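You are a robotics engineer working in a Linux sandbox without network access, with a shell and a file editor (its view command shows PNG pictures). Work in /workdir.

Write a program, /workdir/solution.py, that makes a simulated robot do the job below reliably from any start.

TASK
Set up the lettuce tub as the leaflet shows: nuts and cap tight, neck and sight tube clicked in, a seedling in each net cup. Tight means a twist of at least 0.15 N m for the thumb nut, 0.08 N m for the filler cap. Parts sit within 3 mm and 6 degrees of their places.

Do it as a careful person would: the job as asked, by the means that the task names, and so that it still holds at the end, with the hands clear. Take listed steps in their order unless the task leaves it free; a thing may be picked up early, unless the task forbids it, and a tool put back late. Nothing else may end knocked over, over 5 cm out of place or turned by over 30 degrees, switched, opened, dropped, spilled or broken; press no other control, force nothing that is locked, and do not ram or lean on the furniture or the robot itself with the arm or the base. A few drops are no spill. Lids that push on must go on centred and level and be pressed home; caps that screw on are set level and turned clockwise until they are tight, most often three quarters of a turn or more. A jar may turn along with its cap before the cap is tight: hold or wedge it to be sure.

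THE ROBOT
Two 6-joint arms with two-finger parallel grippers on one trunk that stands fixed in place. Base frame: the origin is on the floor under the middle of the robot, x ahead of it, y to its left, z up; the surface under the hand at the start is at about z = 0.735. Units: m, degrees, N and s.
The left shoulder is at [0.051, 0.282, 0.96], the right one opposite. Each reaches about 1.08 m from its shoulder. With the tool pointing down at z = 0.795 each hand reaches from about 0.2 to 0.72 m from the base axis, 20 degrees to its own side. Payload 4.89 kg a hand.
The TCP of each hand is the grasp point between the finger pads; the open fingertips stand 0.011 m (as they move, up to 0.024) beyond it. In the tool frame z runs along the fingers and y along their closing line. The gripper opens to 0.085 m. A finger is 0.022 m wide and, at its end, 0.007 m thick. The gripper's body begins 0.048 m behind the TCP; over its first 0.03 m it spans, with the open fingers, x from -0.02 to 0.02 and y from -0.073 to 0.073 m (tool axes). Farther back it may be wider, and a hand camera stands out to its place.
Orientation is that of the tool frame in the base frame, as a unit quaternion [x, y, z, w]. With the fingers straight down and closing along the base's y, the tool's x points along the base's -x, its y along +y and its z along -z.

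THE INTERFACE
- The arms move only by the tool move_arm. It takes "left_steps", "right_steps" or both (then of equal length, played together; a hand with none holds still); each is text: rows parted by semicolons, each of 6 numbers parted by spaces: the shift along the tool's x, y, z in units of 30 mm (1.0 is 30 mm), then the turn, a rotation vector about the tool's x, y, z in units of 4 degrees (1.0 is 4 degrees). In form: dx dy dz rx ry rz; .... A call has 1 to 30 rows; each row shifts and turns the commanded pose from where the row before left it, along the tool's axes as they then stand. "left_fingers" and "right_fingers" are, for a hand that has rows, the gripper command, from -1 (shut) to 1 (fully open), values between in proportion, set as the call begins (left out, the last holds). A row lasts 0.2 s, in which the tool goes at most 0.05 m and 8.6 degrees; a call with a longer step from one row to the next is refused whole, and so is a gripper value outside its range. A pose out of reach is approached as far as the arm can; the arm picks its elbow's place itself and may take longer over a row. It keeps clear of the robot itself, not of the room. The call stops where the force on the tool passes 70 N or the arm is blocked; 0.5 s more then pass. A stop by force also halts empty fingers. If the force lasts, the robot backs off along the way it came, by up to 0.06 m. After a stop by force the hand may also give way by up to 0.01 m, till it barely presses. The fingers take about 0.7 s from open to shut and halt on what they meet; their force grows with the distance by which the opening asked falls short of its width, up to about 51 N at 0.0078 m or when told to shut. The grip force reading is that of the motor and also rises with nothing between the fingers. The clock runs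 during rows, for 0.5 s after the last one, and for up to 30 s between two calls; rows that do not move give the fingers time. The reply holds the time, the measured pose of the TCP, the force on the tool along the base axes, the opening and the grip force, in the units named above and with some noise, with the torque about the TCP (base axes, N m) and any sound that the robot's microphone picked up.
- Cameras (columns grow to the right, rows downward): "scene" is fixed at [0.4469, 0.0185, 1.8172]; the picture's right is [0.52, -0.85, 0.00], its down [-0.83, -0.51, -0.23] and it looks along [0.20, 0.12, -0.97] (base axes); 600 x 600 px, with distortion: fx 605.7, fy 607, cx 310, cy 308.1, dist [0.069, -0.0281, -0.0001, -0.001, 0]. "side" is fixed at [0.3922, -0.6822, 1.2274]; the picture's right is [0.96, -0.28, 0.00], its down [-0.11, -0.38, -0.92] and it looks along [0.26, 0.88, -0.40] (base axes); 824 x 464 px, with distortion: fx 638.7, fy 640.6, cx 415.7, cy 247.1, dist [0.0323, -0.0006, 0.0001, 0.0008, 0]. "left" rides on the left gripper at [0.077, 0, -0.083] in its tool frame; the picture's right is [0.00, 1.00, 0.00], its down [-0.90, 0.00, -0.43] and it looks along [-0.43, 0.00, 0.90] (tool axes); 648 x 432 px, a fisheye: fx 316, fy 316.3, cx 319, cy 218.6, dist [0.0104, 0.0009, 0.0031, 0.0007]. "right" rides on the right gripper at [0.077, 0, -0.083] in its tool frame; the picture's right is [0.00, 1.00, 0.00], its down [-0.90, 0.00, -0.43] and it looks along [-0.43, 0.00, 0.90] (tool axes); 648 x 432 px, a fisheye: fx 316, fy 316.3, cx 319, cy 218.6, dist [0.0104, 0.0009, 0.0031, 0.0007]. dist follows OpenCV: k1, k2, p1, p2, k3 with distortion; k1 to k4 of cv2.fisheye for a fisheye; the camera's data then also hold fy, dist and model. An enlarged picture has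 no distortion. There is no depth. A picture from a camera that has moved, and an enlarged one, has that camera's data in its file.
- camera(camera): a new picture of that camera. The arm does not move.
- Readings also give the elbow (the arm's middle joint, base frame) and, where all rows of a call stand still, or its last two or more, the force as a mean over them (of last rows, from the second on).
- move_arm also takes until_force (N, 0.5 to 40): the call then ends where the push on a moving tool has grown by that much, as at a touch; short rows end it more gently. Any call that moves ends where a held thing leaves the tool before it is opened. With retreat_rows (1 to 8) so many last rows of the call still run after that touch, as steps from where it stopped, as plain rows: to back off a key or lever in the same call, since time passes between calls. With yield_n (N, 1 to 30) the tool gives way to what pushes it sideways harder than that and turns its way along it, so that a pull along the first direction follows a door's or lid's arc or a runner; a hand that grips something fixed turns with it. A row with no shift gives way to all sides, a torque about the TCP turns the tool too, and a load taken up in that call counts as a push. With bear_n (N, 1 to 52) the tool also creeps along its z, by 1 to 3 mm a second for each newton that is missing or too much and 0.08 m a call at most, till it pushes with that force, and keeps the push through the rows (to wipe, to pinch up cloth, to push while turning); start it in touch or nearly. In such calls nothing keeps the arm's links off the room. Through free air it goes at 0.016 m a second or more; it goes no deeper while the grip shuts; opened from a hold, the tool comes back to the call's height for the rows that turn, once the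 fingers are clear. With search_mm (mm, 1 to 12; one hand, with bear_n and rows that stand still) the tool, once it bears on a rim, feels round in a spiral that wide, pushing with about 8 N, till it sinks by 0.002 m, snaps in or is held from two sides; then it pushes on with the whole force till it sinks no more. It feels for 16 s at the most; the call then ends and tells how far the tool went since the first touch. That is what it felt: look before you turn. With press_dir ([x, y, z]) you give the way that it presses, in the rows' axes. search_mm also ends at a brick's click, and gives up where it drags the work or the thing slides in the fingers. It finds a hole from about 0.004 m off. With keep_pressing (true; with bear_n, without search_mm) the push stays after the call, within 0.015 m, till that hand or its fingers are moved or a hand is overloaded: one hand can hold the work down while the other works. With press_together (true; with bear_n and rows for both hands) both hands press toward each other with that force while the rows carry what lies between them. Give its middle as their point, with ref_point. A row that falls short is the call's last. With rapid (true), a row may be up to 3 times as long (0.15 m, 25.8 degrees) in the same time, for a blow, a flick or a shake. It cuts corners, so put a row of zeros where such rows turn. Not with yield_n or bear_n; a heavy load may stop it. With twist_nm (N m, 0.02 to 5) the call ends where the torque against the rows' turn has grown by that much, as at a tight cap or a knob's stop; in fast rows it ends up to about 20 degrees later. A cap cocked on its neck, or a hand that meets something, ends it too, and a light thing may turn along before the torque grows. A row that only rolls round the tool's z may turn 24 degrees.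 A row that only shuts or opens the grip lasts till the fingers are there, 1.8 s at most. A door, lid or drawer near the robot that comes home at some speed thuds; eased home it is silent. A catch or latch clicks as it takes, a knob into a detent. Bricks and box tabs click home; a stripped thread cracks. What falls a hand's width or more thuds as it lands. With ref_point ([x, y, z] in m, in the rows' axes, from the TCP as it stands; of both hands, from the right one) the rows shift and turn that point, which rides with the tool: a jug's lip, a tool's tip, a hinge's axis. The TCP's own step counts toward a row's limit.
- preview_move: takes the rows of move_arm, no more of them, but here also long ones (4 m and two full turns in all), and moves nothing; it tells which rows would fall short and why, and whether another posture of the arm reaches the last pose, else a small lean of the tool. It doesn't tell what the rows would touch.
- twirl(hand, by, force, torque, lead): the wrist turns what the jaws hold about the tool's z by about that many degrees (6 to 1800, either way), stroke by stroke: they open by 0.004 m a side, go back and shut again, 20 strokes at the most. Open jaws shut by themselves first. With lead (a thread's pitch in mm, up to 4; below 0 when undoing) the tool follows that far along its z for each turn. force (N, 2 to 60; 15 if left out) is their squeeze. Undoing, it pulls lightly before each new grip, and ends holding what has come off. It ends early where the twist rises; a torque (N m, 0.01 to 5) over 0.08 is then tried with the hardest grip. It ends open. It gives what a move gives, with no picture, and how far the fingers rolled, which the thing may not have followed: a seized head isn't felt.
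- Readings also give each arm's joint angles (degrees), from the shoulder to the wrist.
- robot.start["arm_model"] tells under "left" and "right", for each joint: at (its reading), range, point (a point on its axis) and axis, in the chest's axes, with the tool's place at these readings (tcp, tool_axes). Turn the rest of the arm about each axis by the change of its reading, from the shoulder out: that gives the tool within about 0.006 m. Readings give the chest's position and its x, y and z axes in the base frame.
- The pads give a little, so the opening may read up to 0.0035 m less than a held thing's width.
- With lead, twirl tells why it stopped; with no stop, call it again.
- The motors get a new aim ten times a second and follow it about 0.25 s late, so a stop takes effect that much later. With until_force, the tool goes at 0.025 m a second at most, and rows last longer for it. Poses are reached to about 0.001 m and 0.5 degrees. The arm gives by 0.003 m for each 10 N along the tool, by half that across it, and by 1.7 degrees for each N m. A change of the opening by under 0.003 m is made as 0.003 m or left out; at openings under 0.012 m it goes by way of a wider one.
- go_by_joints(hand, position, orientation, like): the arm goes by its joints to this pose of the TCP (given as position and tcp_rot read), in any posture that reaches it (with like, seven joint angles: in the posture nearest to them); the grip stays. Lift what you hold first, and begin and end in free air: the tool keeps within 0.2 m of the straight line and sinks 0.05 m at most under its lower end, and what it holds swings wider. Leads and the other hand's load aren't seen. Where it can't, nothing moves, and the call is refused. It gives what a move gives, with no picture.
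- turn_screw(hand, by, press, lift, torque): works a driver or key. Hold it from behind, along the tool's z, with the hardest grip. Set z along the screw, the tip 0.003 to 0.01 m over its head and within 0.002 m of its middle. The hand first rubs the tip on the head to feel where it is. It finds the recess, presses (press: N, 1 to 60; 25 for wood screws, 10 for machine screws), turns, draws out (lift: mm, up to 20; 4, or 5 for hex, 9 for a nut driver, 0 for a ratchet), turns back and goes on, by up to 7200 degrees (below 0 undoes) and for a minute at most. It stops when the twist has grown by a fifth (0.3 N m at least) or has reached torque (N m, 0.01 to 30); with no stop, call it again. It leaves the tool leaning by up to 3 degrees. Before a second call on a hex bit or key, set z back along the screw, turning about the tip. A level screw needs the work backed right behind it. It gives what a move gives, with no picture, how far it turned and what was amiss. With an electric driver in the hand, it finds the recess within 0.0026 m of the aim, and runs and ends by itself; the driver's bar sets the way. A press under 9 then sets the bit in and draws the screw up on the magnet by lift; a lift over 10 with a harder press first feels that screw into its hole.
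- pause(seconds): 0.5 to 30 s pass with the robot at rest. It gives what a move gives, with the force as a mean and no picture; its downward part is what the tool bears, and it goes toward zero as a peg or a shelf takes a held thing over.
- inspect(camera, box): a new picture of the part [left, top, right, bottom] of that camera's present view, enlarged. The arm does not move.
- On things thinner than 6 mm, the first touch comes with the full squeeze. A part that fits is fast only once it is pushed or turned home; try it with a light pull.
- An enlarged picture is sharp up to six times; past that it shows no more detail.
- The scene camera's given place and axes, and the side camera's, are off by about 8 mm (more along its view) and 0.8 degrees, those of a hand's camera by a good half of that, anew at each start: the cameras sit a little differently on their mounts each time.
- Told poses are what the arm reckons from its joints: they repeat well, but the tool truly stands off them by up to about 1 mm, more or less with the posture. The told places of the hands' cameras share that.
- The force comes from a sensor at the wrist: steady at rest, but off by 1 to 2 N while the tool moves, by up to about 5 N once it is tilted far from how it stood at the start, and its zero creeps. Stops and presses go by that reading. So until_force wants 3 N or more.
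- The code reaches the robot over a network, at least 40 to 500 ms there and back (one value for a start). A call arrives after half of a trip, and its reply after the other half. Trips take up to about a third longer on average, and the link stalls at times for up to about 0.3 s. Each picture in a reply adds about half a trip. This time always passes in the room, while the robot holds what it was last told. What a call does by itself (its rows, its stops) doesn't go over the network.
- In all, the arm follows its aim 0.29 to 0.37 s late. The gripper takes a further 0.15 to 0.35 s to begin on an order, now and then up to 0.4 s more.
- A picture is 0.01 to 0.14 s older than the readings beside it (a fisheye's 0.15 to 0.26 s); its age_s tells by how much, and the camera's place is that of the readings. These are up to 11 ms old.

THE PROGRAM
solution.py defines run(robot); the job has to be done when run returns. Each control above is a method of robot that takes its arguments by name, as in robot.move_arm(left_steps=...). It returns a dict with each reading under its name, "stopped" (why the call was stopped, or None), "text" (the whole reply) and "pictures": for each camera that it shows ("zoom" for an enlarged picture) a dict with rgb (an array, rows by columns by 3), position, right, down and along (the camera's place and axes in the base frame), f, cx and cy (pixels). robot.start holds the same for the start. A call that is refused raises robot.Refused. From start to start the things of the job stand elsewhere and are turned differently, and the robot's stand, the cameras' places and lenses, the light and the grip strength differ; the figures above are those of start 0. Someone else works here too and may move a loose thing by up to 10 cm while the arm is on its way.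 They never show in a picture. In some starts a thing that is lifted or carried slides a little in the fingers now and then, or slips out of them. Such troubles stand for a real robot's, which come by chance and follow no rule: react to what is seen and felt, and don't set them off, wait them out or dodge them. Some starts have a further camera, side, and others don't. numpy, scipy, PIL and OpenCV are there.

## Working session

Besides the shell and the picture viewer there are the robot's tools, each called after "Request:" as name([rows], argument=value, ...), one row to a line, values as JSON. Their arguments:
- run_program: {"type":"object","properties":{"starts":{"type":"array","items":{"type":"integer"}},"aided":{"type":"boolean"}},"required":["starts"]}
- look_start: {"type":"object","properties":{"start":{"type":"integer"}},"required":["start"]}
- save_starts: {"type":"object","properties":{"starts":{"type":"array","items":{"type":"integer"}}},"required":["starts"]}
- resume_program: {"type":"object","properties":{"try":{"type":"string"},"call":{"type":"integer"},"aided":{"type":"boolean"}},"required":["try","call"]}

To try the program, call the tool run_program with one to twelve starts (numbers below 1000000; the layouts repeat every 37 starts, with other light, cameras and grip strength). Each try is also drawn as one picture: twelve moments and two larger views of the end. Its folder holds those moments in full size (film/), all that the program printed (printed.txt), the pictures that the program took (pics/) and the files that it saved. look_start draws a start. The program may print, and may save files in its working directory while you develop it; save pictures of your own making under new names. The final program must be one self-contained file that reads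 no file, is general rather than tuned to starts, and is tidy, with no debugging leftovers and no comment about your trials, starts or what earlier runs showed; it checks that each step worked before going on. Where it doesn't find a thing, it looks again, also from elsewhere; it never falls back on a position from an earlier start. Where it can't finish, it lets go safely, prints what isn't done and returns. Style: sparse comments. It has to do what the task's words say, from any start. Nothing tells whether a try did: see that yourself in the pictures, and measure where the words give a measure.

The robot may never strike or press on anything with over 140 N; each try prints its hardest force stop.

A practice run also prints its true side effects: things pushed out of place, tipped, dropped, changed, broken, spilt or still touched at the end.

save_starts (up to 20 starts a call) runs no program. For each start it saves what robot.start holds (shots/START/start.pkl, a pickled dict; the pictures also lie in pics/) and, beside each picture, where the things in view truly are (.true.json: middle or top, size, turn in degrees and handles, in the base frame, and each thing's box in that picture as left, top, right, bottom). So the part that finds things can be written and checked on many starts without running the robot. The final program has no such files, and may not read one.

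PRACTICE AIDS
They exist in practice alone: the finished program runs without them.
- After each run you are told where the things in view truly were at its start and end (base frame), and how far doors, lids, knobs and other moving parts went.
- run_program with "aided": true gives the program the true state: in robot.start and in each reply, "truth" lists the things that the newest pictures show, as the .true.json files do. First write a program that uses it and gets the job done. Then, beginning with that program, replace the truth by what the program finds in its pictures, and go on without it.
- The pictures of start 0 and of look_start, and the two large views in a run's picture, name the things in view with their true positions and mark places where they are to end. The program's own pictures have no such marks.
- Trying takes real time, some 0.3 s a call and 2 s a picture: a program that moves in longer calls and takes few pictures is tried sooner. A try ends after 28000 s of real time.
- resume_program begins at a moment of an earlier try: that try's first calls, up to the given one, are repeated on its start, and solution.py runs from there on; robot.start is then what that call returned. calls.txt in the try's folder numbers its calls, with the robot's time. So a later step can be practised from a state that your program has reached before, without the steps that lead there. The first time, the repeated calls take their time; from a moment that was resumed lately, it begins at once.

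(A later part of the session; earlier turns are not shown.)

View /workdir/runs/048_start107/film.png

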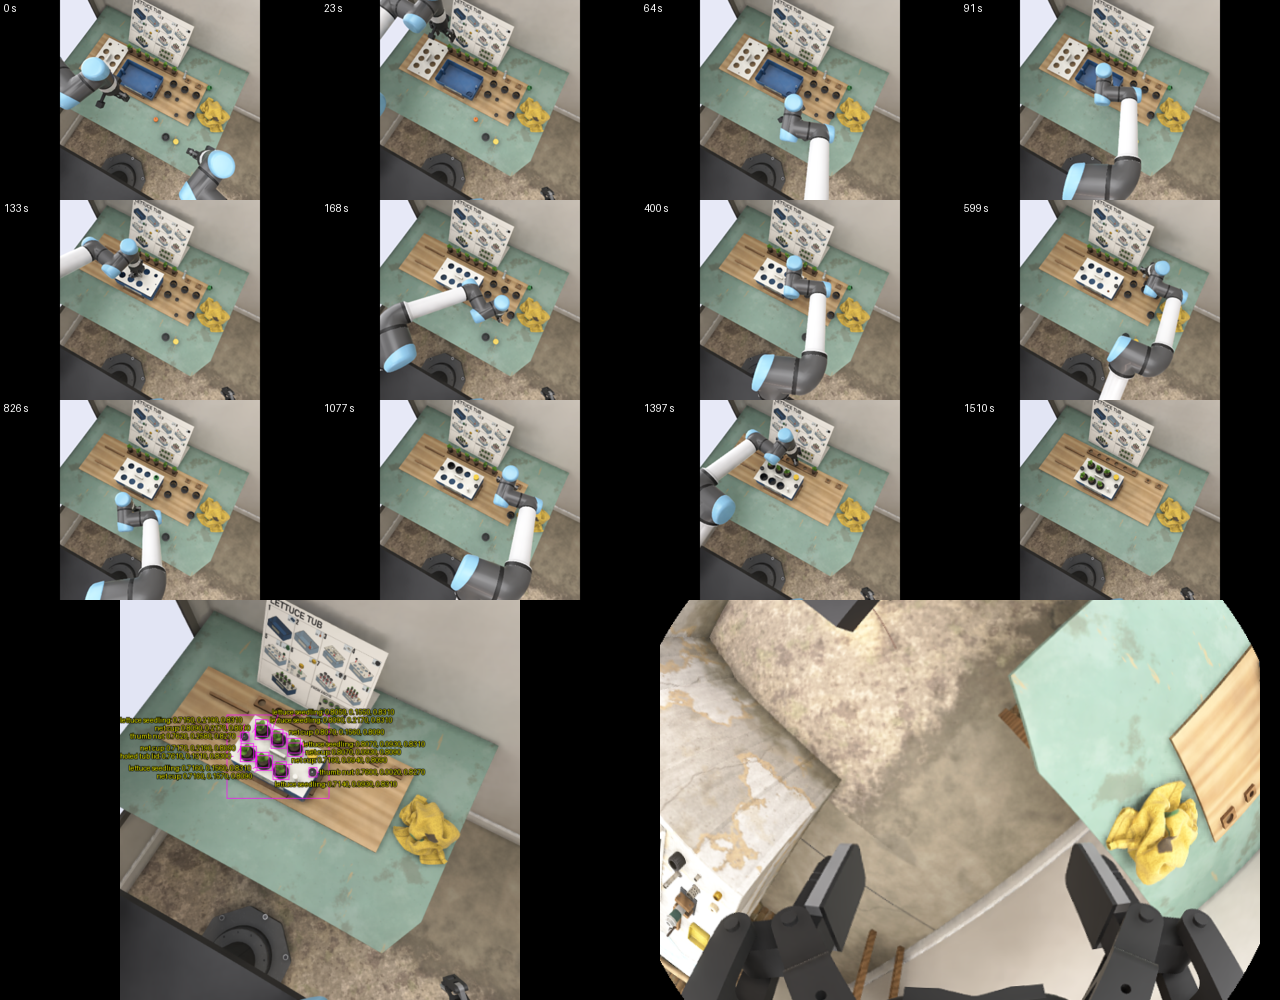

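View /workdir/runs/048_start133/film.png

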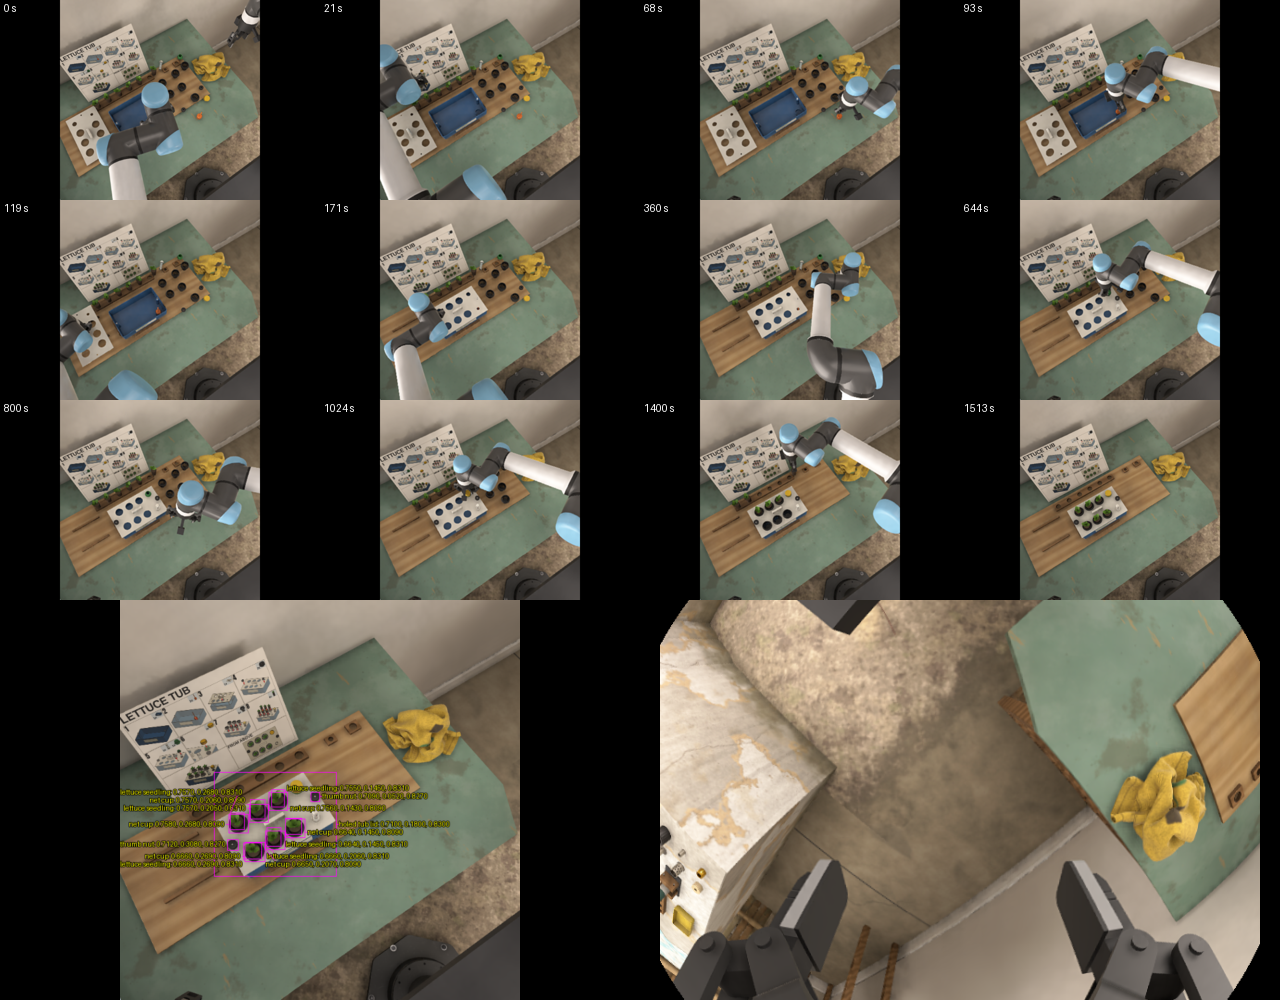

